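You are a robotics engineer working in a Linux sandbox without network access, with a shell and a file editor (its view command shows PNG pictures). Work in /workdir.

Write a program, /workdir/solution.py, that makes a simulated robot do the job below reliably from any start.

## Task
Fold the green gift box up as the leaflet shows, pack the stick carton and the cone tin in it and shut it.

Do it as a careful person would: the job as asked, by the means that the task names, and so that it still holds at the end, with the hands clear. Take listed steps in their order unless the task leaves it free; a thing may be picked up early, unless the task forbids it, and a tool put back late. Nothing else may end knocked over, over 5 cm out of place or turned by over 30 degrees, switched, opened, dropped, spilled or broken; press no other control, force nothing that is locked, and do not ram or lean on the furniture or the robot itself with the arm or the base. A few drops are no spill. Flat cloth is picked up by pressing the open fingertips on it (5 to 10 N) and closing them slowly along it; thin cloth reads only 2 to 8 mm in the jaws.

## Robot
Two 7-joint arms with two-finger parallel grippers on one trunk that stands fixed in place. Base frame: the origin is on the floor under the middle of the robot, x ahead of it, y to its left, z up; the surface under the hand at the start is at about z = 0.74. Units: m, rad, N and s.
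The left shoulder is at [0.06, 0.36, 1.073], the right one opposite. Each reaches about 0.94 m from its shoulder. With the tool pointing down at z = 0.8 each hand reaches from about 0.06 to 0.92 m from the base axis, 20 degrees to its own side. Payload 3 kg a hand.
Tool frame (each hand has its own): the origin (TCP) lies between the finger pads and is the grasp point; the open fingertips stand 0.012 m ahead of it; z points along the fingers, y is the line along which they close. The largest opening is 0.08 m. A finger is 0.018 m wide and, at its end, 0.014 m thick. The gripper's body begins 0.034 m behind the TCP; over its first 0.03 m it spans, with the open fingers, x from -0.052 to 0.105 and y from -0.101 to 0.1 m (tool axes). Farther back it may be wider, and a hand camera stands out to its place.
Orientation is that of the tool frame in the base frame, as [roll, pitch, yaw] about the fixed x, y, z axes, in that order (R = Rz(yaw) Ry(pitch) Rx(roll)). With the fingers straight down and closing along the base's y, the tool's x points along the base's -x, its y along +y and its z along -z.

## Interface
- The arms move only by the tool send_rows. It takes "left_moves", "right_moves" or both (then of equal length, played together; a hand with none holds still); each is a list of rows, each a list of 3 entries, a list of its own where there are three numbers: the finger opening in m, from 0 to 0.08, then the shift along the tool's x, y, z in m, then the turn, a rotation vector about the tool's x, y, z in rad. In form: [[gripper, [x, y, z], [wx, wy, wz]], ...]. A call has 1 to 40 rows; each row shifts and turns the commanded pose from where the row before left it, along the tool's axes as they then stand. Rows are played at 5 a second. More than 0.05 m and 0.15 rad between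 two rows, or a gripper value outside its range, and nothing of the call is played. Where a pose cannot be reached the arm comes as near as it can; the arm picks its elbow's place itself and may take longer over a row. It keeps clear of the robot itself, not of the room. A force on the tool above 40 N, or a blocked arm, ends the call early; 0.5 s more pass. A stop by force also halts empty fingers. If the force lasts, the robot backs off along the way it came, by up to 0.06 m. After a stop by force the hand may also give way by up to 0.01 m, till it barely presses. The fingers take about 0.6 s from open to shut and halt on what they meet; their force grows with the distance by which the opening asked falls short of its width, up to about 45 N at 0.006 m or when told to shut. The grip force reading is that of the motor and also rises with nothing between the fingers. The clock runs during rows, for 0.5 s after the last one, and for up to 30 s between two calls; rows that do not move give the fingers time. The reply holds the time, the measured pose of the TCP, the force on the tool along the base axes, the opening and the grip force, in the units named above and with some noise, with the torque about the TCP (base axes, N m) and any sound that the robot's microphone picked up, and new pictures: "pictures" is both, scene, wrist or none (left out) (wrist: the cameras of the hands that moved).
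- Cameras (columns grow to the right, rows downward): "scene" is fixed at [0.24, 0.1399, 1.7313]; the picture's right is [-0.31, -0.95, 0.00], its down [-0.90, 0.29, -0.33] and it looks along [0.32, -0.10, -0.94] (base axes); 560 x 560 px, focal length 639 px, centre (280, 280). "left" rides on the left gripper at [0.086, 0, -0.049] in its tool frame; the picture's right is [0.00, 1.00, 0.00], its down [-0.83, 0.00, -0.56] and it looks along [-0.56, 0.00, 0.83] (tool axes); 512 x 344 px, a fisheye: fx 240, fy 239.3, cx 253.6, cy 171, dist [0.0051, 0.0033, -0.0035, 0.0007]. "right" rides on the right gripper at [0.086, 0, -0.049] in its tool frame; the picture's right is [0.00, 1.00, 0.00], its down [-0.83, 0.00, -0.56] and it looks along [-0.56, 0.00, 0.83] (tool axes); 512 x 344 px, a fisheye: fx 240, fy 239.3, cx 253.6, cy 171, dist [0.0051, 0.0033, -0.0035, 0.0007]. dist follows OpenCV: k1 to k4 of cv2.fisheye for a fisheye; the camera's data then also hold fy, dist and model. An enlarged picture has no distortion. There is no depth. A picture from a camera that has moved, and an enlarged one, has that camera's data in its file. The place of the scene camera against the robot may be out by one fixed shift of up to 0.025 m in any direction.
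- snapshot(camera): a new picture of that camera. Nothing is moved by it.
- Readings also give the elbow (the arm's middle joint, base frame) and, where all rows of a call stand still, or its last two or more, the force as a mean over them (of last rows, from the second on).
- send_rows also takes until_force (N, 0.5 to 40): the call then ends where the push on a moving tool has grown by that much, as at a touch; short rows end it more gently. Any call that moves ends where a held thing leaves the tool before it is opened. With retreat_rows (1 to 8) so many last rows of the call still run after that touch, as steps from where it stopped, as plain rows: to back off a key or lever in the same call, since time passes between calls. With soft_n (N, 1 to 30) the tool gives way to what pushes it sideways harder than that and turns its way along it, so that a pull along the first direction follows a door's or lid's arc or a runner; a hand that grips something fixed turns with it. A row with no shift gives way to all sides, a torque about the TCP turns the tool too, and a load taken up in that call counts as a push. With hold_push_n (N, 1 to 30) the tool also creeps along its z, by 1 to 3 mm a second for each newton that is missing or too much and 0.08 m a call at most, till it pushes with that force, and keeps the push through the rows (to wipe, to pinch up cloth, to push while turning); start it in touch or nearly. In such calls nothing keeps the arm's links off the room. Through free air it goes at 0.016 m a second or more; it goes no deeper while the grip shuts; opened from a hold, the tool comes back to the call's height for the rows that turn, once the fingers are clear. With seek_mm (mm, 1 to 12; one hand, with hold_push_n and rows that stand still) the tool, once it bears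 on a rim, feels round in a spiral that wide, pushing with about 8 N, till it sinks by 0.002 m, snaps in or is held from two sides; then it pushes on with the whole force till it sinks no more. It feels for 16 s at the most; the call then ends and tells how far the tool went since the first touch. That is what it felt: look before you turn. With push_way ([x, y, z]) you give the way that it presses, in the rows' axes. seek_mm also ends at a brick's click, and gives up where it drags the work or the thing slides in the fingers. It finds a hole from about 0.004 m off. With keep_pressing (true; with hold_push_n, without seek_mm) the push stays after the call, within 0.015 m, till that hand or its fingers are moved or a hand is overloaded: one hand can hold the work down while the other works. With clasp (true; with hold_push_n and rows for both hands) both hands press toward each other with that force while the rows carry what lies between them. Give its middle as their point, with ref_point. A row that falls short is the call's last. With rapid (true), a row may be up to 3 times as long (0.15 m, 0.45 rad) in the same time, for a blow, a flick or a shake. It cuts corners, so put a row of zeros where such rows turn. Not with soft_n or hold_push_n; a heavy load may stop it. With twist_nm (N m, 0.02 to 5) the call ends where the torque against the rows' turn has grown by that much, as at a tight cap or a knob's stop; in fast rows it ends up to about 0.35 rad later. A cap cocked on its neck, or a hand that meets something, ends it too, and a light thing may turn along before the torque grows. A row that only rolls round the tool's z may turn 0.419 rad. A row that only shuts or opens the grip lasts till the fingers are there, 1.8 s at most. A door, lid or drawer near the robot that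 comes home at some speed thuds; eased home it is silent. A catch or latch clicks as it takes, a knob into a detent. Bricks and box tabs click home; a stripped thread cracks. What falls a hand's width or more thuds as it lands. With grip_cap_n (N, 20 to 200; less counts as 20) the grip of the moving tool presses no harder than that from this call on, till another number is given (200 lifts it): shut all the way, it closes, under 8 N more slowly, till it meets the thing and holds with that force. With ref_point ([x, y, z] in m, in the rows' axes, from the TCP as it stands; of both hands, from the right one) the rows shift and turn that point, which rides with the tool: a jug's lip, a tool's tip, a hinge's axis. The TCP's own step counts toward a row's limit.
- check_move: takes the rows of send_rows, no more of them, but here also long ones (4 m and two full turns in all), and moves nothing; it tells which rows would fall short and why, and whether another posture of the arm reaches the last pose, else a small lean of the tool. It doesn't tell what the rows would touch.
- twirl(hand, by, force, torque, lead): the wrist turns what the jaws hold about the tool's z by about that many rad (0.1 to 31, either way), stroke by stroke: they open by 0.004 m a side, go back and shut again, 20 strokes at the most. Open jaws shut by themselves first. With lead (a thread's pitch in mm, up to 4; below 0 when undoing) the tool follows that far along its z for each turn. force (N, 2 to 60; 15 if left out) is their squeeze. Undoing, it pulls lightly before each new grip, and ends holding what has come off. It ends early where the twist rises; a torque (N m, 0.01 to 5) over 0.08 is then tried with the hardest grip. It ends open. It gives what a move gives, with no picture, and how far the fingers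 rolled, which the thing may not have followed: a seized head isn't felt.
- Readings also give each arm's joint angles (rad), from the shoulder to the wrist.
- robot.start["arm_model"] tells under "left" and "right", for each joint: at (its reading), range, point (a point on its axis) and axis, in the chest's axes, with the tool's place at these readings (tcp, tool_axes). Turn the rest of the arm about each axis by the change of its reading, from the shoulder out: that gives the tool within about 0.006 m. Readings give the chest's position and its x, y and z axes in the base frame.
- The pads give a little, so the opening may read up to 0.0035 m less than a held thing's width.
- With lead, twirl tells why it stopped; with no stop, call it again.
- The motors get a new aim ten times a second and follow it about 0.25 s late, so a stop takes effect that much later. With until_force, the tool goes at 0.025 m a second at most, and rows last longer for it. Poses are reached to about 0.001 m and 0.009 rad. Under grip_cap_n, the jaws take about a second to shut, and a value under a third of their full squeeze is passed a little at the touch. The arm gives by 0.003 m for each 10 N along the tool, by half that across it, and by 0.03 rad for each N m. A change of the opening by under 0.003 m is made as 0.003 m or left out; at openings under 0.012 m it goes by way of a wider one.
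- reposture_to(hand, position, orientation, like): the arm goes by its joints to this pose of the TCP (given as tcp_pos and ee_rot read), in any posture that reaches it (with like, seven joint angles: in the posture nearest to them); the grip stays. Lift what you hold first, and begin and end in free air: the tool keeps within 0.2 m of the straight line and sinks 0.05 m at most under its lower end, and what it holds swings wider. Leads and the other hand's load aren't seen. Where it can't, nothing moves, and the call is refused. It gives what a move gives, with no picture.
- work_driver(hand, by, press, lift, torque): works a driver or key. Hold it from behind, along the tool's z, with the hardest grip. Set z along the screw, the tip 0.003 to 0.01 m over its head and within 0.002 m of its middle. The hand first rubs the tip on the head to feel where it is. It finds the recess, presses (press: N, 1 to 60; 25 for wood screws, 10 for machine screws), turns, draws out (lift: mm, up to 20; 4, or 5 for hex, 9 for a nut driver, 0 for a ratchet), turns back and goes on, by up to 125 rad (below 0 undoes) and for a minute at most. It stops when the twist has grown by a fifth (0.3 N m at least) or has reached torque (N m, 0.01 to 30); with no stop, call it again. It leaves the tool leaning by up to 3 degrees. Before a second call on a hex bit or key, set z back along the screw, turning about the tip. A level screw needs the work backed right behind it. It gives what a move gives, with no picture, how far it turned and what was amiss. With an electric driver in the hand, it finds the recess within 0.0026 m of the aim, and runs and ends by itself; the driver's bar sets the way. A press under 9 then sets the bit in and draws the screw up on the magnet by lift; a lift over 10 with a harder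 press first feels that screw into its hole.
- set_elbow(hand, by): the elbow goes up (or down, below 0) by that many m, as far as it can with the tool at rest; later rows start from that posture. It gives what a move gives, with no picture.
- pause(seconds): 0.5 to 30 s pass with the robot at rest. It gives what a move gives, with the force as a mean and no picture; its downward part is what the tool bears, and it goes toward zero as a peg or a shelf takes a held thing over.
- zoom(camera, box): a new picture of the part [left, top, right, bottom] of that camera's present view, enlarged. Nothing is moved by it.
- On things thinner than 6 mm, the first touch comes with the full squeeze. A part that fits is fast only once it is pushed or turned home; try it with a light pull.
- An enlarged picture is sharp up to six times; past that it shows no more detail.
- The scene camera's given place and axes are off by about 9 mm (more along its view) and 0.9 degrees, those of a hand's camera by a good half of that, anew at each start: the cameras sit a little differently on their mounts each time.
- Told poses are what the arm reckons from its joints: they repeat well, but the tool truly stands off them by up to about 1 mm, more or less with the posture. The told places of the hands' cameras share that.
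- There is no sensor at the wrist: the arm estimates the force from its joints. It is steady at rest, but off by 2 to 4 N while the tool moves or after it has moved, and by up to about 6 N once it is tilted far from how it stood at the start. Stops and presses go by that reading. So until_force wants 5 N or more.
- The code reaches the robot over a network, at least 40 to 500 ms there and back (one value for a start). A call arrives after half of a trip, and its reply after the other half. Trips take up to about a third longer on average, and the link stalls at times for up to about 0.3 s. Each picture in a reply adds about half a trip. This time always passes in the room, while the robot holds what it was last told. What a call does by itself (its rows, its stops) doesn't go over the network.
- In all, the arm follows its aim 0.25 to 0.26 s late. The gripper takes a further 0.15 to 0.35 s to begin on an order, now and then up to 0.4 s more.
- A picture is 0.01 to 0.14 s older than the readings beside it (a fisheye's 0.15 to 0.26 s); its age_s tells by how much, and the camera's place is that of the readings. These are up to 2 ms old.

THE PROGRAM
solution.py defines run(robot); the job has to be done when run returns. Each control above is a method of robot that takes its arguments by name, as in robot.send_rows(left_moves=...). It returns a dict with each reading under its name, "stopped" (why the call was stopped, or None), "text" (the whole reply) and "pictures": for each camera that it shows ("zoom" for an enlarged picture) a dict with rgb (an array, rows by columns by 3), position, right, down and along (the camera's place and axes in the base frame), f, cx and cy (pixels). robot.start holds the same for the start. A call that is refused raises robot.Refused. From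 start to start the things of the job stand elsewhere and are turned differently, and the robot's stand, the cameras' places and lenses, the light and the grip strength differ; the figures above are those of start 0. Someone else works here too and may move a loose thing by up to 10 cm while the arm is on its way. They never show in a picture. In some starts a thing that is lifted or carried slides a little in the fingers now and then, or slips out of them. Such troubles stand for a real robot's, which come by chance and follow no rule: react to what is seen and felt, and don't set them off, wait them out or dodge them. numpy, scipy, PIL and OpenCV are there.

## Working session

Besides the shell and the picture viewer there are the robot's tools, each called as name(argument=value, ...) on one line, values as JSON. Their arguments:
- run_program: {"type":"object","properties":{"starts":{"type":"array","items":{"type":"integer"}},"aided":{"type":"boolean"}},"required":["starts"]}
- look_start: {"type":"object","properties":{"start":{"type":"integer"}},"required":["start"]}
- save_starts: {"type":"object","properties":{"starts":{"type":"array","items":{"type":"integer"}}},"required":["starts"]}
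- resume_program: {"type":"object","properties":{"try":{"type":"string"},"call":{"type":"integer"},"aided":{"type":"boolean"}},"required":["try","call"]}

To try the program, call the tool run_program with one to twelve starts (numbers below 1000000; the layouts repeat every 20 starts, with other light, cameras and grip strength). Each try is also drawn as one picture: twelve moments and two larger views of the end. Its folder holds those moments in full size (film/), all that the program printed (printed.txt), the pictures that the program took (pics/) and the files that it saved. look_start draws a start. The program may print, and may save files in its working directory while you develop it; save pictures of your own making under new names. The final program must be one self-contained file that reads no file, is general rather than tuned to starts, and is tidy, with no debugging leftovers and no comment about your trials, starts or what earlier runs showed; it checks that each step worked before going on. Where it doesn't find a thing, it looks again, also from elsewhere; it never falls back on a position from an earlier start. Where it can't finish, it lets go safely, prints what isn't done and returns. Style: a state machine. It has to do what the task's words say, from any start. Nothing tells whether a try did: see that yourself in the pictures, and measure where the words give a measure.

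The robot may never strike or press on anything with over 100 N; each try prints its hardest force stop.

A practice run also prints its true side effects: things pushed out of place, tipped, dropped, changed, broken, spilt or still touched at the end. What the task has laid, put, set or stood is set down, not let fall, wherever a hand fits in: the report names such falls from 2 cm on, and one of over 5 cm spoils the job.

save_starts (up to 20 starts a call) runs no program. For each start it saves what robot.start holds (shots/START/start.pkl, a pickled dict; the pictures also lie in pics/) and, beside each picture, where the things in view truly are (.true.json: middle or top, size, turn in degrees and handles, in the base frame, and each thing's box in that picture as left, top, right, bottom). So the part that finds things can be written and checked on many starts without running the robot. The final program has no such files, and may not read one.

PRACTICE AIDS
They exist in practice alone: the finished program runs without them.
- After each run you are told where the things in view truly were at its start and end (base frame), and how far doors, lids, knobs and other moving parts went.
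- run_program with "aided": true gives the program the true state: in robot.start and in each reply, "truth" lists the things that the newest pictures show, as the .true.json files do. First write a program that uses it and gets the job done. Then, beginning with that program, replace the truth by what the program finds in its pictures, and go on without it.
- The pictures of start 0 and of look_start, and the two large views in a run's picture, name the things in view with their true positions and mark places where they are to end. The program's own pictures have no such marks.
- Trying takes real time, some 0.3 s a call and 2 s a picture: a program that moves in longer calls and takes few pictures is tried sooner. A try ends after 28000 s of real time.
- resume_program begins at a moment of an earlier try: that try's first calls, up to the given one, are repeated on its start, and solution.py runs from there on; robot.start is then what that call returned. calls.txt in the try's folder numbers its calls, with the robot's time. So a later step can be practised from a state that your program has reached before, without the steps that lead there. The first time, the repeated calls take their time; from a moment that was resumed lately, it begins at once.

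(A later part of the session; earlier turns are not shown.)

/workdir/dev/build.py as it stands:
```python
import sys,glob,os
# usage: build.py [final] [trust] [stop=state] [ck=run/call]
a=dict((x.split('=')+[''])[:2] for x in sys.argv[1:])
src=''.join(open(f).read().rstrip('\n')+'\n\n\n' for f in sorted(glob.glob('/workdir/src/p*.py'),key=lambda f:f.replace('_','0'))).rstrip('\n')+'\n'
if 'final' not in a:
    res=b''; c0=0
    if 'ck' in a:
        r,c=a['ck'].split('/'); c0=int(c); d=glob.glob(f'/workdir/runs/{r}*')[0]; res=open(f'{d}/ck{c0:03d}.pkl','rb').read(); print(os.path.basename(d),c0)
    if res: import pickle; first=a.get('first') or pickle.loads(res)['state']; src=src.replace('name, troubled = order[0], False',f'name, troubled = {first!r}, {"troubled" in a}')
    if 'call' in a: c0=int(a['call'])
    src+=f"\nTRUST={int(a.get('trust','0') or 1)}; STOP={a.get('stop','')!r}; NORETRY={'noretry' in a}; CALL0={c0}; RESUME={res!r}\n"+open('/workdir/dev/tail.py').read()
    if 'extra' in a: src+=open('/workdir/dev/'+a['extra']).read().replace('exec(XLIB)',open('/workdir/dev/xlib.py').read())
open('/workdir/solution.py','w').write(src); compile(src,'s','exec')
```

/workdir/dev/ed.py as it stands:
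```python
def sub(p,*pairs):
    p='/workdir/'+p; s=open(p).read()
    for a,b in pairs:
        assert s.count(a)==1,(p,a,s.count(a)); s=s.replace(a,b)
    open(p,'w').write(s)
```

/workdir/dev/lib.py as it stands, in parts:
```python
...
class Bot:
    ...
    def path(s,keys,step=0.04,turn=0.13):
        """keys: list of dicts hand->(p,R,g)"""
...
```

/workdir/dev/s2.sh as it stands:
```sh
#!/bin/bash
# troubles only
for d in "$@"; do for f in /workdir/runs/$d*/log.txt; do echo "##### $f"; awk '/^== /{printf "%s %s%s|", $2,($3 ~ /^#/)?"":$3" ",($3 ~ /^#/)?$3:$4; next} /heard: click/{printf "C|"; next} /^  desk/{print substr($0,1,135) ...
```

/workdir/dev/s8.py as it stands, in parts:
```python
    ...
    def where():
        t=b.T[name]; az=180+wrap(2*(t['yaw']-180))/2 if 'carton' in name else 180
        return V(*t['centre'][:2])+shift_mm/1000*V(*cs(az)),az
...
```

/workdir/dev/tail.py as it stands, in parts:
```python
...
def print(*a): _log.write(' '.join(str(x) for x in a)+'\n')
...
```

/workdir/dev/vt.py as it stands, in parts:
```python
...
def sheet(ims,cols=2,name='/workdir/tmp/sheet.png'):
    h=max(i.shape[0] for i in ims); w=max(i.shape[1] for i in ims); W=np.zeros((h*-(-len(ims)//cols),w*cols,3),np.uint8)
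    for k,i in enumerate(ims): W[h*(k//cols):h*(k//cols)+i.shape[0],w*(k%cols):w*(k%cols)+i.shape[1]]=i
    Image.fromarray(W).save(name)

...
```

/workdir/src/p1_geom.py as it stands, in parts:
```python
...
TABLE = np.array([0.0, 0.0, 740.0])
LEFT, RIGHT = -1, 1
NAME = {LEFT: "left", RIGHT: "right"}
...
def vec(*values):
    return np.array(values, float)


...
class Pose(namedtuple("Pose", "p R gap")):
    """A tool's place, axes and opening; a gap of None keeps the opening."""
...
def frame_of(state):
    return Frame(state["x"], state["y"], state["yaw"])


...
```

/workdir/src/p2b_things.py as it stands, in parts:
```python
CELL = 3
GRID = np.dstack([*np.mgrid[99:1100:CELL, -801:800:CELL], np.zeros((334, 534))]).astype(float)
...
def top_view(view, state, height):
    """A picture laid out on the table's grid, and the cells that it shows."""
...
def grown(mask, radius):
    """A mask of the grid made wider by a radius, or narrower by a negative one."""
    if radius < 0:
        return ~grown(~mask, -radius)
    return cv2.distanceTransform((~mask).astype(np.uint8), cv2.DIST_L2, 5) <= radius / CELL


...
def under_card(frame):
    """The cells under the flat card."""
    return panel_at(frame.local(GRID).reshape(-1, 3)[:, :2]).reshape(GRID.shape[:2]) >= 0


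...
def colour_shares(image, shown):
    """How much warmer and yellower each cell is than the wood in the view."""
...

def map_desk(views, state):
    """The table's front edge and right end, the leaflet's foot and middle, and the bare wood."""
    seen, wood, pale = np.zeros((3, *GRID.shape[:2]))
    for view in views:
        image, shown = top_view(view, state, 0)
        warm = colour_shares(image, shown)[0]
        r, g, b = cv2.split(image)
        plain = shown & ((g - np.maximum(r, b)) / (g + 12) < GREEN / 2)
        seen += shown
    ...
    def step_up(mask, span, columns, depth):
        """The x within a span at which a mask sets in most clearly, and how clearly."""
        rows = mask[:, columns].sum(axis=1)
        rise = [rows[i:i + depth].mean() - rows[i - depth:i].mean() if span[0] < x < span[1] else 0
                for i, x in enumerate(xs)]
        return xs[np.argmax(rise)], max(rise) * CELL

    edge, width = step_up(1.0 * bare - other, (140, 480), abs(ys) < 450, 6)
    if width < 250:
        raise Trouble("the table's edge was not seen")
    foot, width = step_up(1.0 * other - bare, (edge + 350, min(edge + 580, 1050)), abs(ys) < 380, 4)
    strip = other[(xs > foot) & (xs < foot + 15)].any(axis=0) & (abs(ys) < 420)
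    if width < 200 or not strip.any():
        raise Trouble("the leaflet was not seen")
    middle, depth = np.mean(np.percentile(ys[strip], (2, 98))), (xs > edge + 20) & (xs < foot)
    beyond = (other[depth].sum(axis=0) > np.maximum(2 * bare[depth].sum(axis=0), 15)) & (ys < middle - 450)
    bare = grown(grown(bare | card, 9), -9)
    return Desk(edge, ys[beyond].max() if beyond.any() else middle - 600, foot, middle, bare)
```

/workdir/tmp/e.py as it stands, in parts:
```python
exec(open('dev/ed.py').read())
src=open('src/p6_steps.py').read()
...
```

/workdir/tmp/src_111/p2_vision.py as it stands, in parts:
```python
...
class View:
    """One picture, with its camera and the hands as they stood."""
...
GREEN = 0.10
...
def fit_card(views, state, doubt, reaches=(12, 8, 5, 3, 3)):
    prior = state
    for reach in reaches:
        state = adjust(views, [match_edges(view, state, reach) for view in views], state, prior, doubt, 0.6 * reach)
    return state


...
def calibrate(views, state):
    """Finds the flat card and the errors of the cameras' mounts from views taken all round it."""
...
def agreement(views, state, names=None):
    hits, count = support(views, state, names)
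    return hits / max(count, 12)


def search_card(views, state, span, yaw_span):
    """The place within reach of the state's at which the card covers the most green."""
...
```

View /workdir/runs/115_start118/film.png

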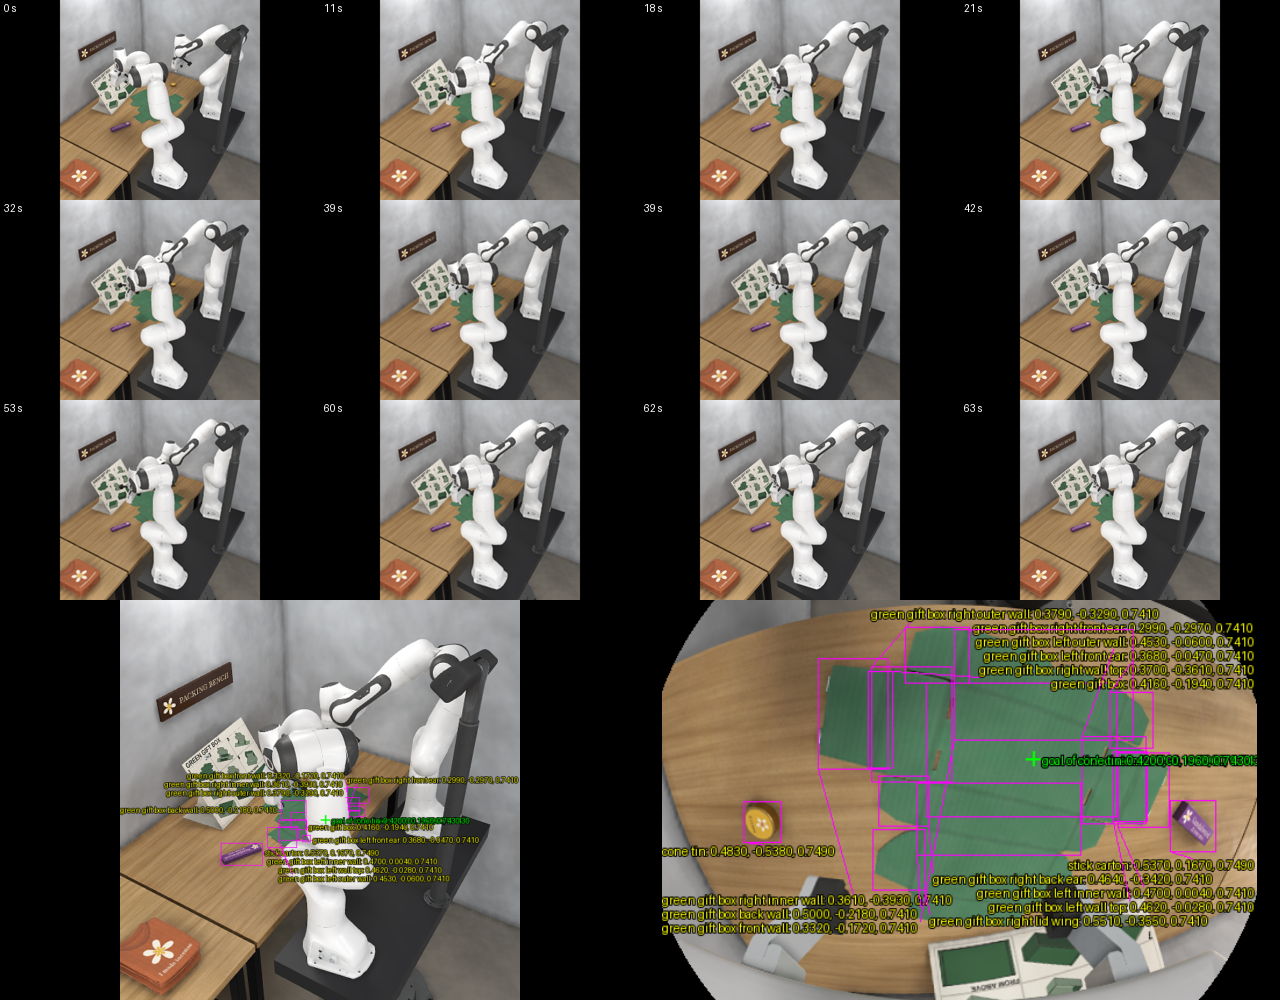

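```bash
cd /workdir && export OMP_NUM_THREADS=1 && cat runs/115_start118/pics/002_left.json | cut -c1-500; cat > dev/sv.py <<'E'
import glob,json,sys,pickle,os
from PIL import Image
for f in ('p1_geom.py','p2_vision.py','p2b_things.py','p3_arms.py','p4_poses.py'): exec(open('/workdir/src/'+f).read())
np.set_printoptions(precision=1,suppress=True,linewidth=170)
CT=Rotation.from_matrix(np.column_stack([(0,1,0),(-.83,0,-.56),(-.56,0,.83)])).as_matrix()
def load(run,skip=0):
    fs=[f for f in sorted(glob.glob(run+'/pics/*_left.json')+glob.glob(run+'/pics/*_right.json')) if '/000_' not in f and 'true' not in f][8*skip:8*skip+8]
    views=[]
    for a,b in zip(fs[::2],fs[1::2]):
        P={}
        for s,f in ((LEFT,a),(RIGHT,b)):
            d=json.load(open(f)); d['rgb']=np.array(Image.open(f[:-4]+'png').convert('RGB')); P[s]=d
        hands={}
        for s,d in P.items():
            R=Rotation.from_matrix(np.column_stack([d[k] for k in ('right','down','along')])).as_matrix()@CT.T
            hands[s]=Pose(1000*vec(*d['position'])-TABLE-R@(86,0,-49),R,80)
        views+=[View(P[s],s,hands) for s in NAME]
    return views
def survey(run,skip=0):
    views=load(run,skip); f='/workdir/tmp/sv_%s_%d.pkl'%(os.path.basename(run),skip)
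    if os.path.exists(f): return views,pickle.load(open(f,'rb'))
    card=search_card(views[:2],{"x":520,"y":0,"yaw":0},350,180); card=fit_card(views[:2],card,{"x":30,"y":30,"yaw":10}); card=calibrate(views,card)
    pickle.dump(card,open(f,'wb')); return views,card
E
cat > tmp/n2.py <<'E'
exec(open('/workdir/dev/sv.py').read())
ims=[]
for run in ('runs/115_start118','runs/106_start38','runs/115_start103'):
    views,state=survey(run)
    seen,wood,pale=np.zeros((3,*GRID.shape[:2]))
    for view in views:
        image,shown=top_view(view,state,0); warm=colour_shares(image,shown)[0]; r,g,b=cv2.split(image)
        plain=shown&((g-np.maximum(r,b))/(g+12)<GREEN/2); seen+=shown; wood+=plain&(warm>-.14); pale+=plain&(warm<-.18)
    card=grown(under_card(frame_of(state)),12); bare,other=(wood>.5*seen)&~card,(pale>.5*seen)&~card
    ims.append((np.dstack([bare,card,other])*200+(seen>0)[...,None]*50)[::-1,::-1].astype(np.uint8))
Image.fromarray(np.hstack(ims)).save('tmp/sheet.png')
E
python3 tmp/n2.py; grep -h "  desk" runs/106_start38/log.txt runs/115*/log.txt | cut -c1-70; python3 - <<'E'
import json,glob
for n in range(20):
    for f in glob.glob(f'/workdir/shots/{n}/pics/*true.json'):
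        t=[t for t in json.load(open(f))['things'] if t['name']=='leaflet']
        if t: print(n,t[0]['centre'],t[0]['yaw'],t[0].get('size')); break
E
```

```text
{"position": [0.3322, 0.2098, 1.1115], "right": [0.0, 1.0, -0.0004], "down": [0.9422, 0.0001, 0.335], "along": [0.335, -0.0003, -0.9422], "f": 240.0, "cx": 253.6, "cy": 171.0, "fy": 239.3, "dist": [0.0051, 0.0033, -0.0035, 0.0007], "model": "fisheye", "age_s": 0.161}
  desk [ 249.  -735.   729.  -115.5] card [ 416.4 -194.1 -105.4] {'sti
  desk [ 297.  -636.   789.   -88.5] card [414.8 -53.  -82.5] {'stick 
  desk [ 246.  -537.   741.    97.5] card [499.5  32.7 140. ] {'stick 
  desk [ 249. -636.  723.  -36.] card [413.6  23.1 -92.8] {'stick cart
  desk [ 246.  -687.   741.   -79.5] card [448.5 -44.4 -94.7] {'stick 
  desk [ 246. -537.  738.   78.] card [430.1 112.  -68.2] {'stick cart
  desk [ 243.  -738.   729.  -112.5] card [ 423.1 -117.4 -107.9] {'sti
  desk [ 297. -735.  783. -150.] card [ 526.5  -97.1 -134.8] {'stick c
  desk [ 348. -537.  825.   -3.] card [477.   69.8 -64.2] {'stick cart
  desk [ 345. -537.  825.  111.] card [ 529.8   48.4 -117.4] {'stick c
  desk [ 297. -684.  771.  -63.] card [440.9 -44.5 -77.3] {'stick cart
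  desk [ 246. -537.  714.  114.] card [418.5  86.1 -81.1] {'stick cart
2 [0.832, 0.093, 0.873] -90.0 [0.42, 0.193, 0.265]
3 [0.818, -0.014, 0.873] -94.0 [0.42, 0.193, 0.265]
6 [0.83, 0.076, 0.873] -90.0 [0.42, 0.193, 0.265]
16 [0.812, -0.119, 0.873] -89.0 [0.42, 0.193, 0.265]
```

View /workdir/tmp/sheet.png

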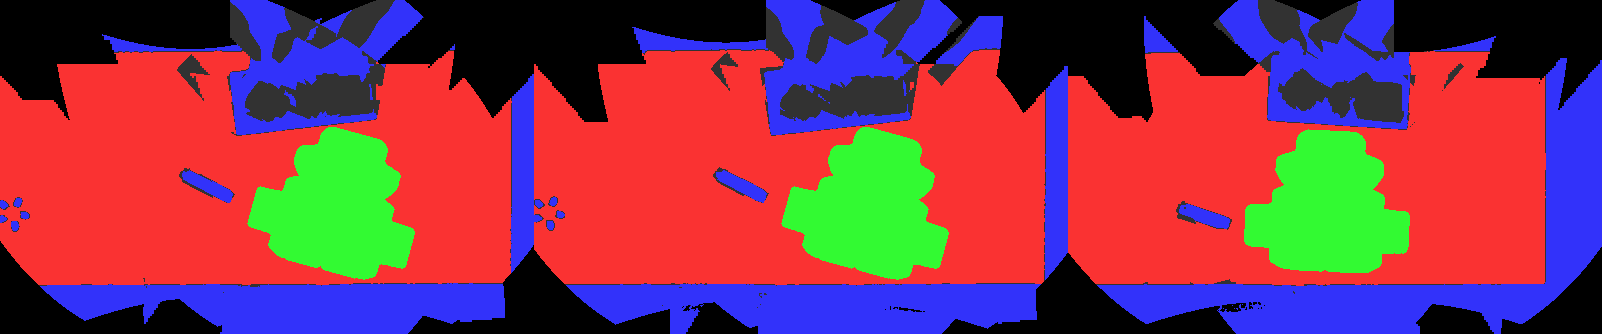

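```bash
cd /workdir && python3 - <<'E'
import glob,pickle,os,re
for d in sorted(glob.glob('runs/*_start*'),key=lambda d:int(os.path.basename(d).split('_')[0])):
    n=int(os.path.basename(d).split('_')[0])
    if n<80: continue
    seq=[]
    for f in sorted(glob.glob(d+'/look*.pkl')):
        try: L=pickle.load(open(f,'rb'))
        except Exception: continue
        t=L.get('T',{}).get('leaflet')
        if t:
            v=(tuple(t['centre'][:2]),t['yaw'])
            if not seq or seq[-1][1]!=v: seq.append((L['state']+f[-7:-4],v))
    if seq: print(d[5:],seq if len(seq)>1 else seq[0][1])
E
```

```text
Traceback (most recent call last):
  File "<stdin>", line 2, in <module>
  File "<stdin>", line 2, in <lambda>
ValueError: invalid literal for int() with base 10: '093b'
```

```bash
cd /workdir && python3 - <<'E'
import glob,pickle,os,re
for d in sorted(glob.glob('runs/*_start*')):
    n=int(re.match(r'\d+',os.path.basename(d))[0])
    if n<85: continue
    seq=[]
    for f in sorted(glob.glob(d+'/look*.pkl')):
        try: L=pickle.load(open(f,'rb'))
        except Exception: continue
        t=L.get('T',{}).get('leaflet')
        if t:
            v=(tuple(t['centre'][:2]),t['yaw'])
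            if not seq or seq[-1][1]!=v: seq.append((L['state']+f[-7:-4],v))
    if seq: print(d[5:],seq if len(seq)>1 else seq[0][1])
E
```

```text
093_start0 ((0.877, -0.085), -89.0)
093b_start19 ((0.805, -0.191), -87.0)
094_start2 [('align031', ((0.832, 0.093), -90.0)), ('back wall102', ((0.833, 0.093), -90.0))]
094_start7 ((0.956, -0.037), -94.0)
098_start1 ((0.92, 0.027), -90.0)
098_start5 ((0.945, 0.086), -85.0)
099_start13 ((0.935, -0.085), -90.0)
099_start17 [('back wall102', ((0.806, 0.111), -89.0)), ('lid284', ((0.808, 0.111), -88.0))]
099_start3 [('back wall075', ((0.818, -0.014), -94.0)), ('lid273', ((0.823, -0.014), -93.0))]
099_start8 ((0.918, -0.01), -92.0)
100_start17 ((0.808, 0.111), -88.0)
102_start17 ((0.808, 0.111), -88.0)
103_start17 ((0.808, 0.111), -88.0)
104_start17 ((0.808, 0.111), -88.0)
105_start11 ((0.916, 0.018), -94.0)
105_start16 ((0.812, -0.119), -89.0)
105_start6 ((0.83, 0.076), -90.0)
105_start9 ((0.822, -0.116), -89.0)
106_start22 ((0.832, 0.093), -90.0)
106_start24 ((0.83, -0.076), -89.0)
106_start26 ((0.83, 0.076), -91.0)
106_start30 [('align043', ((0.873, -0.146), -88.0)), ('back wall092', ((0.875, -0.147), -88.0))]
106_start32 ((0.918, 0.11), -88.0)
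106_start34 ((0.862, -0.061), -88.0)
106_start38 ((0.808, -0.109), -83.0)
107_start26 ((0.83, 0.076), -91.0)
108_start26 ((0.83, 0.076), -91.0)
109_start26 ((0.83, 0.076), -91.0)
110_start26 ((0.83, 0.076), -91.0)
```

```bash
cd /workdir && export OMP_NUM_THREADS=1 && python3 - <<'E'
exec(open('dev/ed.py').read())
sub('src/p2b_things.py',('''        """The x within a span at which a mask sets in most clearly, and how clearly."""''','''        """How clearly a mask sets in within a span of x, and where."""'''),
("        return xs[np.argmax(rise)], max(rise) * CELL\n\n    edge, width = step_up(",
'''        return max(rise) * CELL, xs[np.argmax(rise)]

    def sheared(mask, slope):
        """A mask shifted along x, so that lines of this slope run straight across."""
        return cv2.warpAffine(1.0 * mask, vec((1, 0, 0), (-slope, 1, -slope * ys[0] / CELL)), mask.shape[::-1])

    width, edge = step_up('''),
("""    foot, width = step_up(1.0 * other - bare, (edge + 350, min(edge + 580, 1050)), abs(ys) < 380, 4)
    strip = other[(xs > foot) & (xs < foot + 15)].any(axis=0) & (abs(ys) < 420)
""","""    span = edge + 350, min(edge + 580, 1050)
    (width, foot), slope = max((step_up(sheared(1.0 * other - bare, slope), span, abs(ys) < 420, 4), slope)
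                               for slope in np.linspace(-0.24, 0.24, 25))
    strip = (sheared(other, slope)[(xs > foot) & (xs < foot + 15)] > 0.5).any(axis=0) & (abs(ys) < 440)
"""),
("else middle - 600, foot, middle, bare)","else middle - 600, foot + slope * middle, middle, bare)"))
E
sed -i 's/    return Desk(edge, ys\[beyond\].max() if beyond.any() else middle - 600, foot + slope \* middle, middle, bare)/    end = ys[beyond].max() if beyond.any() else middle - 600\n    return Desk(edge, end, foot + slope * middle, middle, bare)/' src/p2b_things.py && cat > tmp/n3.py <<'E'
exec(open('/workdir/dev/sv.py').read())
src=open('/workdir/src/p2b_things.py').read(); src=src[src.index('def map_desk'):]
exec(src.replace('    if width < 250:','    W[0]=width\n    if width < 250:').replace('    if width < 200 or','    W[1:]=width,np.degrees(slope)\n    if width < 200 or')); W=[0,0,0]
from multiprocessing import Pool
def one(a):
    run,skip=a
    try:
        views,card=survey(run,skip); d=map_desk(views,card)
        ag=min(agreement([v],fit_card([v],card,{"x":3,"y":3,"yaw":1},(5,3))) for v in views)
        old=[l[7:38] for l in open(run+'/log.txt') if l.startswith('  desk')][:1]
        return f'{int(run.split("start")[1])%20:2d} {run[5:]:13s} {vec(*d[:4]).round()} W{vec(*W).round()} ag {ag:.2f} old {old}'
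    except Exception as e: return f'{run} {e!r} {W}'
runs=[(r,0) for p in ('106','111','115') for r in glob.glob(f'runs/{p}_*')]+[('runs/115_start118',1),('runs/115_start118',2)]
print('\n'.join(sorted(Pool(4).map(one,runs))))
E
python3 tmp/n3.py
```

```text
 0 111_start40   [ 297. -636.  786.  -86.] W[1204.  748.    0.] ag 0.91 old ['[ 297. -636.  786.  -87.] card ']
 0 115_start100  [ 297. -636.  788.  -89.] W[1258.  739.   -1.] ag 0.94 old ['[ 297.  -636.   789.   -88.5] c']
 1 111_start41   [ 345. -633.  828.   28.] W[1197.  712.    0.] ag 0.97 old ['[ 345.  -633.   828.    28.5] c']
 2 106_start22   [ 249. -534.  741.   94.] W[1590.  747.    0.] ag 0.95 old ['[ 249.  -534.   741.    94.5] c']
 2 115_start102  [ 246. -537.  741.   98.] W[1609.  779.    0.] ag 0.98 old ['[ 246.  -537.   741.    97.5] c']
 3 111_start43   [ 249. -639.  726.   -8.] W[1636.  711.    3.] ag 0.95 old ['[ 249. -639.  726.  -24.] card ']
 3 115_start103  [ 249. -636.  725.   -9.] W[1599.  753.    3.] ag 0.95 old ['[ 249. -636.  723.  -36.] card ']
 4 106_start24   [ 246. -687.  740.  -76.] W[1522.  542.   -1.] ag 0.91 old ['[ 246.  -687.   741.   -76.5] c']
 4 115_start104  [ 246. -687.  740.  -80.] W[1608.  534.   -1.] ag 0.95 old ['[ 246.  -687.   741.   -79.5] c']
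 5 111_start45   [ 396. -585.  853.   82.] W[1298.  732.   -6.] ag 0.95 old ['[ 396.  -585.   861.    85.5] c']
 6 106_start26   [ 246. -537.  738.   75.] W[1577.  728.    0.] ag 0.95 old ['[ 246. -537.  738.   75.] card ']
 6 111_start46   [ 246. -537.  738.   76.] W[1646.  736.    0.] ag 0.93 old ['[ 246.  -537.   738.    76.5] c']
 6 115_start106  [ 246. -537.  738.   78.] W[1646.  821.    0.] ag 0.96 old ['[ 246. -537.  738.   78.] card ']
 7 111_start47   [ 396. -684.  865.  -32.] W[1514.  734.    3.] ag 0.96 old ['[ 396. -684.  864.  -42.] card ']
 8 111_start48   [ 348. -588.  828.   -6.] W[1315.  725.    2.] ag 0.96 old ['[ 348.  -588.   828.    -7.5] c']
 9 115_start109  [ 243. -735.  731. -114.] W[1456.  685.   -2.] ag 0.83 old ['[ 243.  -738.   729.  -112.5] c']
10 106_start30   [ 297. -738.  780. -156.] W[1667.  635.   -2.] ag 0.96 old ['[ 297.  -738.   780.  -148.5] c']
10 115_start110  [ 297. -735.  783. -153.] W[1690.  618.   -2.] ag 0.96 old ['[ 297. -735.  783. -150.] card ']
11 115_start111  [ 348. -540.  826.   21.] W[1294.  730.    3.] ag 0.95 old ['[ 348. -537.  825.   -3.] card ']
12 106_start32   [ 345. -537.  829.  111.] W[1644.  693.   -1.] ag 0.94 old ['[ 345. -537.  828.  111.] card ']
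12 115_start112  [ 345. -537.  826.  109.] W[1660.  712.   -1.] ag 0.96 old ['[ 345. -537.  825.  111.] card ']
13 111_start53   [ 348. -684.  846.  -86.] W[852. 718.   0.] ag 0.94 old ['[ 348.  -684.   846.   -85.5] c']
14 106_start34   [ 297. -687.  771.  -66.] W[1548.  746.   -2.] ag 0.94 old ['[ 297.  -687.   771.   -64.5] c']
14 115_start114  [ 297. -684.  771.  -65.] W[1515.  752.   -2.] ag 0.93 old ['[ 297. -684.  771.  -63.] card ']
15 106_start35   [ 348. -588.  819.  134.] W[1062.  747.    0.] ag 0.94 old ['[ 348.  -588.   819.   133.5] c']
15 111_start55   [ 348. -585.  816.  135.] W[1080.  727.   -1.] ag 0.87 old ['[ 348. -585.  816.  135.] card ']
16 111_start56   [ 249. -684.  719. -122.] W[1512.  742.   -1.] ag 0.95 old ['[ 249.  -684.   720.  -121.5] c']
17 111_start57   [ 249. -534.  715.  111.] W[1628.  636.   -1.] ag 0.92 old ['[ 249. -534.  714.  111.] card ']
17 115_start117  [ 246. -537.  715.  112.] W[1656.  654.   -1.] ag 0.95 old ['[ 246. -537.  714.  114.] card ']
18 106_start38   [ 249. -735.  717. -122.] W[1672.  736.   -7.] ag 0.96 old ['[ 249.  -735.   729.  -115.5] c']
18 115_start118  [ 249. -735.  716. -117.] W[1619.  743.   -7.] ag 0.95 old []
18 115_start118  [ 249. -735.  719. -120.] W[1610.  719.   -7.] ag 0.95 old []
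18 115_start118  [ 249. -735.  719. -120.] W[1640.  742.   -7.] ag 0.95 old []
19 111_start59   [ 249. -735.  714. -203.] W[1625.  759.   -3.] ag 0.94 old ['[ 249. -735.  714. -192.] card ']
```

```bash
cd /workdir && sed -i 's/| grep -v .hardest press./| grep -v "hardest press" | grep -v "NOTE #[0-9]* [0-9]*s [a-z_]* head pan"/' dev/s2.sh; for n in 102 104 109 110 111 112 114 100 103 106 117; do echo "## $n: $(grep -E '^== ' runs/115_start$n/log.txt | sed -e 's/^== //' -e 's/ #.*//' | tr '\n' ',' | sed -e 's/crease,front wall,back wall/CFB/' -e 's/right ears,left ears/EARS/' -e 's/right wing,left wing,tuck flap/WWT/')"; grep -vE "^== |^  look|^  desk|heard: click|head pan|^END|^  #|hardest press|left the tool" runs/115_start$n/log.txt | sed -e 's/ (the readings are from after the stop); the commanded pose is now the measured one//' -e 's/the force on the tool passed its limit//' -e 's/send_rows //' -e 's/ l\[.*//' -e 's/ true None//' | cut -c1-150; grep "^  look" runs/115_start$n/log.txt | awk '$5<0.8 || /LOST/' | cut -c1-120; done
```

```text
## 102: survey,align,align,align,align,CFB,EARS,left side,left side,right side,tin,inspection,tin,carton,inspection,WWT,lid,
  NOTE #16 31s stopped in row 6 (left hand): the force on the tool changed by as much as was asked; the commanded pose now lies on the row's line, as 
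  at align:1356 > clear_room:1344 > park:1255 > pick:1214 > move:770
align: a hand met something
  NOTE #68 134s stopped in row 5 (right hand):  at 40 N
  at side:1639
left side: the left side did not lock
  at pack_tin:1651 > move:768
tin: an item slipped from the fingers
  packed cone tin [ 41.7 -18.9] -46
  packed stick carton [ 0.7 22.1] 11
## 104: survey,align,CFB,EARS,left side,right side,tin,carton,inspection,WWT,lid,
  NOTE #27 53s stopped in row 8 (right hand):  at 40 N
  packed cone tin [ 43.1 -19.9] -1
  packed stick carton [ 3.7 23.7] 9
## 109: survey,align,CFB,EARS,left side,right side,tin,carton,inspection,WWT,lid,
  packed cone tin [ 43.3 -25.2] -50
  packed stick carton [ 0.6 16.4] 13
  look #54 93s ag 0.76 at [382.4 -21.9 -88.2] cpu 0.6 
## 110: survey,align,CFB,EARS,left side,right side,tin,carton,inspection,WWT,lid,
  packed cone tin [ 43.4 -17.8] 45
  packed stick carton [ 1.3 20.7] 12
## 111: survey,align,CFB,EARS,left side,right side,tin,carton,inspection,WWT,lid,
  packed cone tin [ 43.1 -18.6] -46
  packed stick carton [ 0.4 20.4] 12
## 112: survey,align,align,crease,front wall,front wall,back wall,EARS,left side,right side,tin,inspection,tin,carton,inspection,WWT,lid,
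  NOTE #68 136s stopped in row 9 (right hand):  at 40 N
  at front:1477 > require:1024
front wall: the front stands at 1 degrees
  at pack_tin:1651 > move:768
tin: an item slipped from the fingers
  packed cone tin [ 43.4 -20.5] 43
  packed stick carton [ 0.1 21.3] 9
## 114: survey,align,CFB,EARS,left side,right side,tin,inspection,tin,carton,inspection,WWT,lid,
  at pack_tin:1651 > move:768
tin: an item slipped from the fingers
  packed cone tin [ 42.9 -21.4] -2
  packed stick carton [ 0.6 18.3] 13
## 100: survey,align,CFB,EARS,left side,right side,tin,carton,inspection,WWT,lid,
  NOTE #28 60s stopped in row 4 (left hand):  at 40 N
  NOTE #64 136s stopped in row 28 (right hand):  at 40 N
  packed cone tin [ 43.9 -19.2] 44
  packed stick carton [ 1.  22.4] 7
## 103: survey,align,CFB,EARS,left side,right side,tin,carton,inspection,WWT,lid,
  NOTE #59 112s stopped in row 6 (left hand):  at 40 N
  packed cone tin [ 43.3 -18.8] 44
  packed stick carton [-2.2 20.8] 11
## 106: survey,align,CFB,EARS,left side,right side,tin,carton,inspection,WWT,lid,
  NOTE #39 68s stopped in row 3 (left hand):  at 40 N
  packed cone tin [ 44.8 -18.2] -46
  packed stick carton [ 1.  23.9] 9
## 117: survey,align,align,align,CFB,EARS,left side,right side,tin,carton,inspection,carton,inspection,WWT,lid,
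  NOTE #47 88s stopped in row 5 (left hand):  at 40 N
  at pack_carton:1667 > move:768
carton: an item slipped from the fingers
  packed cone tin [ 42.1 -18.9] 89
  packed stick carton [ 1.1 23.3] 7
```

```bash
cd /workdir && for r in 115_start102 115_start112 115_start114 115_start117 111_start56 111_start46; do echo "## $r"; grep "left the tool" runs/$r/log.txt | cut -c1-170; n=$(grep -B1 "slipped" runs/$r/log.txt | grep -o "#[0-9]*" | head -1 | tr -d '#'); awk -v n=$n '{k=$1; gsub("#","",k); if (k+0>=n-5 && k+0<=n-2) print}' runs/$r/moves.txt | sed -e 's/j\[[^]]*\]//g' -e 's/e\[[^]]*\]//g' | cut -c1-150; done
```

```text
## 115_start102
  NOTE #257 605s send_rows stopped in row 4 (right hand): the held thing left the tool; the commanded pose is now the measured one
#255 600s pick:1214 l [465. 311. 222.]  F[ 1. -0. -0.] w80.0  r [ 504. -359.   21.]  F[1. 1. 1.] w79.8 
#256 603s pick:1215 l [465. 311. 222.]  F[ 1. -0.  0.] w80.0  r [ 504. -359.   21.]  F[1. 1. 1.] w48.8 
#257 605s pack_tin:1651 l [465. 311. 221.]  F[ 1. -0.  1.] w80.0  r [ 502. -356.  120.]  F[1. 1. 1.] w25.1 
## 115_start112
  NOTE #219 552s send_rows heard: thud | stopped in row 6 (right hand): the held thing left the tool; the commanded pose is now the measured one
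#217 546s pick:1214 l [464. 312. 222.]  F[-0.  1. -1.] w79.7  r [ 503. -350.   21.]  F[ 2. -1.  4.] w80.0 
#218 550s pick:1215 l [464. 312. 222.]  F[-0.  1. -1.] w79.7  r [ 503. -350.   21.]  F[ 2. -1.  4.] w48.6 
#219 552s pack_tin:1651 l [464. 313. 222.]  F[ 0.  0. -2.] w79.7  r [ 475. -290.  126.]  F[-0. -0.  1.] w32.3 
## 115_start114
  NOTE #176 419s send_rows heard: thud | stopped in row 11 (right hand): the held thing left the tool; the commanded pose is now the measured one
#174 412s pick:1214 l [460. 313. 222.]  F[ 1. -2. -0.] w80.0  r [ 466. -462.   21.]  F[ 2. -2. -0.] w79.7 
#175 416s pick:1215 l [460. 313. 222.]  F[ 1. -2. -0.] w80.0  r [ 466. -462.   21.]  F[ 2. -2. -0.] w49.0 
#176 419s pack_tin:1651 l [461. 313. 222.]  F[ 1. -1. -1.] w80.0  r [ 443. -207.  132.]  F[ 1. -0. -2.] w23.1 
## 115_start117
  NOTE #219 509s send_rows stopped in row 4 (left hand): the held thing left the tool; the commanded pose is now the measured one
#217 505s pick:1214 l [386. 497.  21.]  F[ 0. -1.  3.] w79.6  r [ 465. -192.  222.]  F[-1. -0.  1.] w79.8 
#218 507s pick:1215 l [386. 497.  21.]  F[ 1. -1.  3.] w34.8  r [ 465. -192.  222.]  F[-1. -0.  1.] w79.8 
#219 509s pack_carton:1667 l [386. 497. 130.]  F[ 1. -2. -0.] w0.0  r [ 465. -192.  221.]  F[-1. -1.  2.] w79.8 
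## 111_start56
  NOTE #187 470s send_rows stopped in row 7 (right hand): the held thing left the tool; the commanded pose is now the measured one
  NOTE #215 532s send_rows stopped in row 4 (left hand): the held thing left the tool; the commanded pose is now the measured one
#213 526s pick:1212 l [379. 462.  21.]  F[ 1. -1. -0.] w79.6  r [ 472. -193.  222.]  F[-0.  0.  1.] w80.0 
#214 530s pick:1213 l [379. 462.  21.]  F[ 1. -1. -0.] w35.1  r [ 472. -193.  222.]  F[0. 1. 1.] w80.0 
#215 532s pack_carton:1661 l [380. 463. 137.]  F[ 1. -2. -2.] w19.1  r [ 472. -193.  222.]  F[0. 0. 0.] w80.0 
## 111_start46
  NOTE #18 30s send_rows stopped in row 4 (left hand): the held thing left the tool; the commanded pose is now the measured one
#16 27s pick:1212 l [503. 464.  21.]  F[-1.  1.  0.] w80.0  r [433. -92. 202.]  F[-1.  1. -1.] w80.0 
#17 29s pick:1213 l [503. 464.  21.]  F[-1.  1.  0.] w34.8  r [433. -92. 202.]  F[-1.  1. -1.] w80.0 
#18 30s set_down:1230 l [503. 465.  80.]  F[-1. -0. -1.] w0.0  r [433. -91. 202.]  F[-1.  1. -1.] w80.0 
```

```bash
cd /workdir && python3 dev/build.py final && python3 -m py_compile solution.py && awk 'length>120' solution.py | wc -l && grep -nE "open\(|pickle|truth|import |TRUST|#" solution.py | grep -v "# ------" ; cp solution.py tmp/final_a.py
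```

```text
0
7:import re
8:from collections import Counter, namedtuple
9:from contextlib import suppress
11:import cv2
12:import numpy as np
13:from scipy.spatial.transform import Rotation
1046:            arms.reposture(RIGHT, arms.aim[RIGHT])  # else the elbow would swing out towards the wall
```

run_program(starts=[138,121,125,127,128,133,135,136,139,122,123,129], aided=false)

```text
start 138: the program ran to its end; ended at 652 s after 257 calls; force stops 1, the hardest at 40 N; side effects: stick carton was let fall 3 cm into its place; picture: runs/116_start138/film.png
truly, at the start (base frame, m): green gift box middle [0.416, -0.194, 0.741], turned -105.0 degrees; stick carton middle [0.537, 0.167, 0.749], turned 62.0 degrees; green gift box inside top [0.42, -0.196, 0.743], turned -105.0 degrees; cone tin middle [0.483, -0.538, 0.749], turned -1.0 degrees; green gift box left back ear middle [0.533, -0.092, 0.741], turned to 0.0 degrees (shut 90.0, open 0.0); green gift box left inner wall middle [0.47, 0.004, 0.741], turned to 0.0 degrees (shut 90.0, open 0.0); green gift box right inner wall middle [0.361, -0.393, 0.741], turned to 0.0 degrees (shut 90.0, open 0.0); green gift box left wall top middle [0.462, -0.028, 0.741], turned to 0.0 degrees (shut 90.0, open 0.0); green gift box right back ear middle [0.464, -0.342, 0.741], turned to 0.0 degrees (shut 90.0, open 0.0); green gift box left lid wing middle [0.614, -0.125, 0.741], turned to 0.0 degrees (shut 90.0, open 0.0); green gift box right wall top middle [0.37, -0.361, 0.741], turned to 0.0 degrees (shut 90.0, open 0.0); green gift box left outer wall middle [0.453, -0.06, 0.741], turned to -0.0 degrees (shut 90.0, open 0.0); green gift box right outer wall middle [0.379, -0.329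, 0.741], turned to 0.0 degrees (shut 90.0, open 0.0); green gift box right lid wing middle [0.551, -0.355, 0.741], turned to 0.0 degrees (shut 90.0, open 0.0); leaflet middle [0.808, -0.109, 0.873], turned -83.0 degrees; green gift box left front ear middle [0.368, -0.047, 0.741], turned to -0.0 degrees (shut 90.0, open 0.0)
truly, at the end (base frame, m): green gift box right wall top middle [0.478, -0.046, 0.803], turned to 89.2 degrees (shut 90.0, open 0.0); green gift box left wall top middle [0.471, 0.164, 0.803], turned to 88.6 degrees (shut 90.0, open 0.0); green gift box right outer wall middle [0.478, -0.05, 0.772], turned to 89.5 degrees (shut 90.0, open 0.0); green gift box left outer wall middle [0.471, 0.167, 0.772], turned to 89.5 degrees (shut 90.0, open 0.0); green gift box right inner wall middle [0.477, -0.042, 0.773], turned to 90.1 degrees (shut 90.0, open 0.0); green gift box left inner wall middle [0.471, 0.16, 0.773], turned to 90.8 degrees (shut 90.0, open 0.0); green gift box lid middle [0.474, 0.059, 0.8], turned to 91.2 degrees (shut 90.0, open 0.0); green gift box front wall middle [0.417, 0.057, 0.772], turned to 89.2 degrees (shut 90.0, open 0.0); green gift box tuck flap middle [0.42, 0.057, 0.771], turned to 88.4 degrees (shut 90.0, open 0.0); leaflet middle [0.823, -0.107, 0.873], turned -85.0 degrees; folded orange t-shirt middle [0.469, 0.672, 0.791], turned -90.0 degrees; folded orange t-shirt middle [0.476, 0.672, 0.771], turned -89.0 degrees; folded orange t-shirt middle [0.463, 0.678, 0.75], turned -91.0 degrees
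truly, parts that move: green gift box left back ear turns from 90 (shut) to 0 (open) degrees: 0 at the start, -19.5 to 90 on the way, 89.5 at the end; green gift box left inner wall turns from 90 (shut) to 0 (open) degrees: 0 at the start, 0 to 109 on the way, 90.8 at the end; green gift box right inner wall turns from 90 (shut) to 0 (open) degrees: 0 at the start, 0 to 100.5 on the way, 90.1 at the end; green gift box left wall top turns from 90 (shut) to 0 (open) degrees: 0 at the start, -0.6 to 98.8 on the way, 88.6 at the end; green gift box right back ear turns from 90 (shut) to 0 (open) degrees: 0 at the start, -19.5 to 90 on the way, 89.5 at the end; green gift box left lid wing turns from 90 (shut) to 0 (open) degrees: 0 at the start, 0 to 163 on the way, 95.4 at the end; green gift box right wall top turns from 90 (shut) to 0 (open) degrees: 0 at the start, -0.1 to 99.1 on the way, 89.2 at the end; green gift box left outer wall turns from 90 (shut) to 0 (open) degrees: -0 at the start, -0 to 90.4 on the way, 89.5 at the end

start 121: the program ran to its end; ended at 630 s after 277 calls; force stops 1, the hardest at 40 N; side effects: stick carton was let fall 3 cm into its place; picture: runs/116_start121/film.png
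truly, at the start (base frame, m): green gift box middle [0.554, -0.129, 0.741], turned 35.0 degrees; stick carton middle [0.483, 0.324, 0.749], turned 51.0 degrees; green gift box inside top [0.552, -0.126, 0.743], turned 35.0 degrees; cone tin middle [0.446, -0.395, 0.749], turned 155.0 degrees; green gift box lid middle [0.456, 0.013, 0.741], turned to -0.0 degrees (shut 90.0, open 0.0); green gift box tuck flap middle [0.409, 0.08, 0.741], turned to -0.0 degrees (shut 90.0, open 0.0); green gift box right lid wing middle [0.554, 0.081, 0.741], turned to 0.0 degrees (shut 90.0, open 0.0); green gift box back wall middle [0.504, -0.057, 0.741], turned to -0.0 degrees (shut 90.0, open 0.0); green gift box right back ear middle [0.612, 0.015, 0.741], turned to 0.0 degrees (shut 90.0, open 0.0); green gift box left lid wing middle [0.357, -0.055, 0.741], turned to 0.0 degrees (shut 90.0, open 0.0); green gift box left front ear middle [0.496, -0.273, 0.741], turned to -0.0 degrees (shut 90.0, open 0.0); green gift box left inner wall middle [0.385, -0.247, 0.741], turned to 0.0 degrees (shut 90.0, open 0.0); green gift box left wall top middle [0.412, -0.228, 0.741], turned to 0.0 degrees (shut 90.0, open 0.0); green gift box left back ear middle [0.399, -0.133, 0.741], turned to 0.0 degrees (shut 90.0, open 0.0); green gift box left outer wall middle [0.44, -0.208, 0.741], turned to -0.0 degrees (shut 90.0, open 0.0); green gift box right outer wall middle [0.668, -0.05, 0.741], turned to -0.0 degrees (shut 90.0, open 0.0)
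truly, at the end (base frame, m): green gift box right wall top middle [0.481, -0.048, 0.803], turned to 88.8 degrees (shut 90.0, open 0.0); green gift box left wall top middle [0.476, 0.163, 0.803], turned to 89.3 degrees (shut 90.0, open 0.0); green gift box right outer wall middle [0.481, -0.051, 0.772], turned to 89.5 degrees (shut 90.0, open 0.0); green gift box left outer wall middle [0.476, 0.166, 0.772], turned to 89.5 degrees (shut 90.0, open 0.0); green gift box right lid wing middle [0.481, -0.037, 0.779], turned to 96.2 degrees (shut 90.0, open 0.0); green gift box left lid wing middle [0.477, 0.152, 0.779], turned to 95.4 degrees (shut 90.0, open 0.0); green gift box right inner wall middle [0.481, -0.044, 0.773], turned to 90.5 degrees (shut 90.0, open 0.0); green gift box left inner wall middle [0.476, 0.159, 0.773], turned to 90.0 degrees (shut 90.0, open 0.0); green gift box lid middle [0.479, 0.057, 0.801], turned to 90.5 degrees (shut 90.0, open 0.0); green gift box tuck flap middle [0.425, 0.056, 0.772], turned to 89.1 degrees (shut 90.0, open 0.0); green gift box front wall middle [0.422, 0.056, 0.772], turned to 89.2 degrees (shut 90.0, open 0.0)
truly, parts that move: green gift box lid turns from 90 (shut) to 0 (open) degrees: -0 at the start, -1 to 90.5 on the way, 90.5 at the end; green gift box tuck flap turns from 90 (shut) to 0 (open) degrees: -0 at the start, -0.2 to 116.6 on the way, 89.1 at the end; green gift box right lid wing turns from 90 (shut) to 0 (open) degrees: 0 at the start, 0 to 164.1 on the way, 96.2 at the end; green gift box back wall turns from 90 (shut) to 0 (open) degrees: -0 at the start, -0 to 144.1 on the way, 91.2 at the end; green gift box right back ear turns from 90 (shut) to 0 (open) degrees: 0 at the start, -18.3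 to 89.9 on the way, 89.5 at the end; green gift box left lid wing turns from 90 (shut) to 0 (open) degrees: 0 at the start, 0 to 162.5 on the way, 95.4 at the end; green gift box left front ear turns from 90 (shut) to 0 (open) degrees: -0 at the start, -48.4 to 90.2 on the way, 89.5 at the end; green gift box left inner wall turns from 90 (shut) to 0 (open) degrees: 0 at the start, 0 to 108.1 on the way, 90 at the end

start 125: the program ran to its end; ended at 585 s after 247 calls; force stops 0; side effects: stick carton was let fall 3 cm into its place; picture: runs/116_start125/film.png
truly, at the start (base frame, m): green gift box middle [0.585, 0.051, 0.741], turned -142.0 degrees; stick carton middle [0.651, 0.311, 0.749], turned 130.0 degrees; green gift box inside top [0.588, 0.047, 0.743], turned -142.0 degrees; cone tin middle [0.581, -0.338, 0.749], turned -66.0 degrees; green gift box right lid wing middle [0.596, -0.16, 0.741], turned to 0.0 degrees (shut 90.0, open 0.0); green gift box front wall middle [0.532, 0.119, 0.741], turned to 0.0 degrees (shut 90.0, open 0.0); green gift box left front ear middle [0.636, 0.198, 0.741], turned to -0.0 degrees (shut 90.0, open 0.0); green gift box right back ear middle [0.534, -0.096, 0.741], turned to 0.0 degrees (shut 90.0, open 0.0); green gift box right inner wall middle [0.422, -0.075, 0.741], turned to 0.0 degrees (shut 90.0, open 0.0); green gift box right wall top middle [0.448, -0.055, 0.741], turned to 0.0 degrees (shut 90.0, open 0.0); green gift box left outer wall middle [0.696, 0.135, 0.741], turned to -0.0 degrees (shut 90.0, open 0.0); green gift box right outer wall middle [0.475, -0.034, 0.741], turned to -0.0 degrees (shut 90.0, open 0.0); green gift box right front ear middle [0.43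, 0.039, 0.741], turned to -0.0 degrees (shut 90.0, open 0.0); green gift box left wall top middle [0.722, 0.156, 0.741], turned to 0.0 degrees (shut 90.0, open 0.0); green gift box lid middle [0.69, -0.086, 0.741], turned to -0.0 degrees (shut 90.0, open 0.0); green gift box left inner wall middle [0.749, 0.176, 0.741], turned to 0.0 degrees (shut 90.0, open 0.0)
truly, at the end (base frame, m): green gift box right wall top middle [0.478, -0.047, 0.803], turned to 89.5 degrees (shut 90.0, open 0.0); green gift box left wall top middle [0.473, 0.163, 0.803], turned to 88.5 degrees (shut 90.0, open 0.0); green gift box right outer wall middle [0.478, -0.051, 0.772], turned to 89.5 degrees (shut 90.0, open 0.0); green gift box left outer wall middle [0.473, 0.166, 0.772], turned to 89.5 degrees (shut 90.0, open 0.0); green gift box right inner wall middle [0.478, -0.044, 0.773], turned to 89.8 degrees (shut 90.0, open 0.0); green gift box left inner wall middle [0.473, 0.159, 0.773], turned to 90.8 degrees (shut 90.0, open 0.0); green gift box lid middle [0.476, 0.058, 0.8], turned to 91.2 degrees (shut 90.0, open 0.0); green gift box front wall middle [0.419, 0.056, 0.772], turned to 89.2 degrees (shut 90.0, open 0.0)
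truly, parts that move: green gift box right lid wing turns from 90 (shut) to 0 (open) degrees: 0 at the start, 0 to 161.8 on the way, 95.1 at the end; green gift box front wall turns from 90 (shut) to 0 (open) degrees: 0 at the start, -0.8 to 153.5 on the way, 89.2 at the end; green gift box left front ear turns from 90 (shut) to 0 (open) degrees: -0 at the start, -54.1 to 90 on the way, 89.5 at the end; green gift box right back ear turns from 90 (shut) to 0 (open) degrees: 0 at the start, -19.5 to 89.7 on the way, 89.5 at the end; green gift box right inner wall turns from 90 (shut) to 0 (open) degrees: 0 at the start, 0 to 105.7 on the way, 89.8 at the end; green gift box right wall top turns from 90 (shut) to 0 (open) degrees: 0 at the start, 0 to 99 on the way, 89.5 at the end; green gift box left outer wall turns from 90 (shut) to 0 (open) degrees: -0 at the start, -0 to 90.4 on the way, 89.5 at the end; green gift box right outer wall turns from 90 (shut) to 0 (open) degrees: -0 at the start, -0 to 90.1 on the way, 89.5 at the end

start 127: the program ran to its end; ended at 594 s after 260 calls; force stops 0; side effects: none; picture: runs/116_start127/film.png
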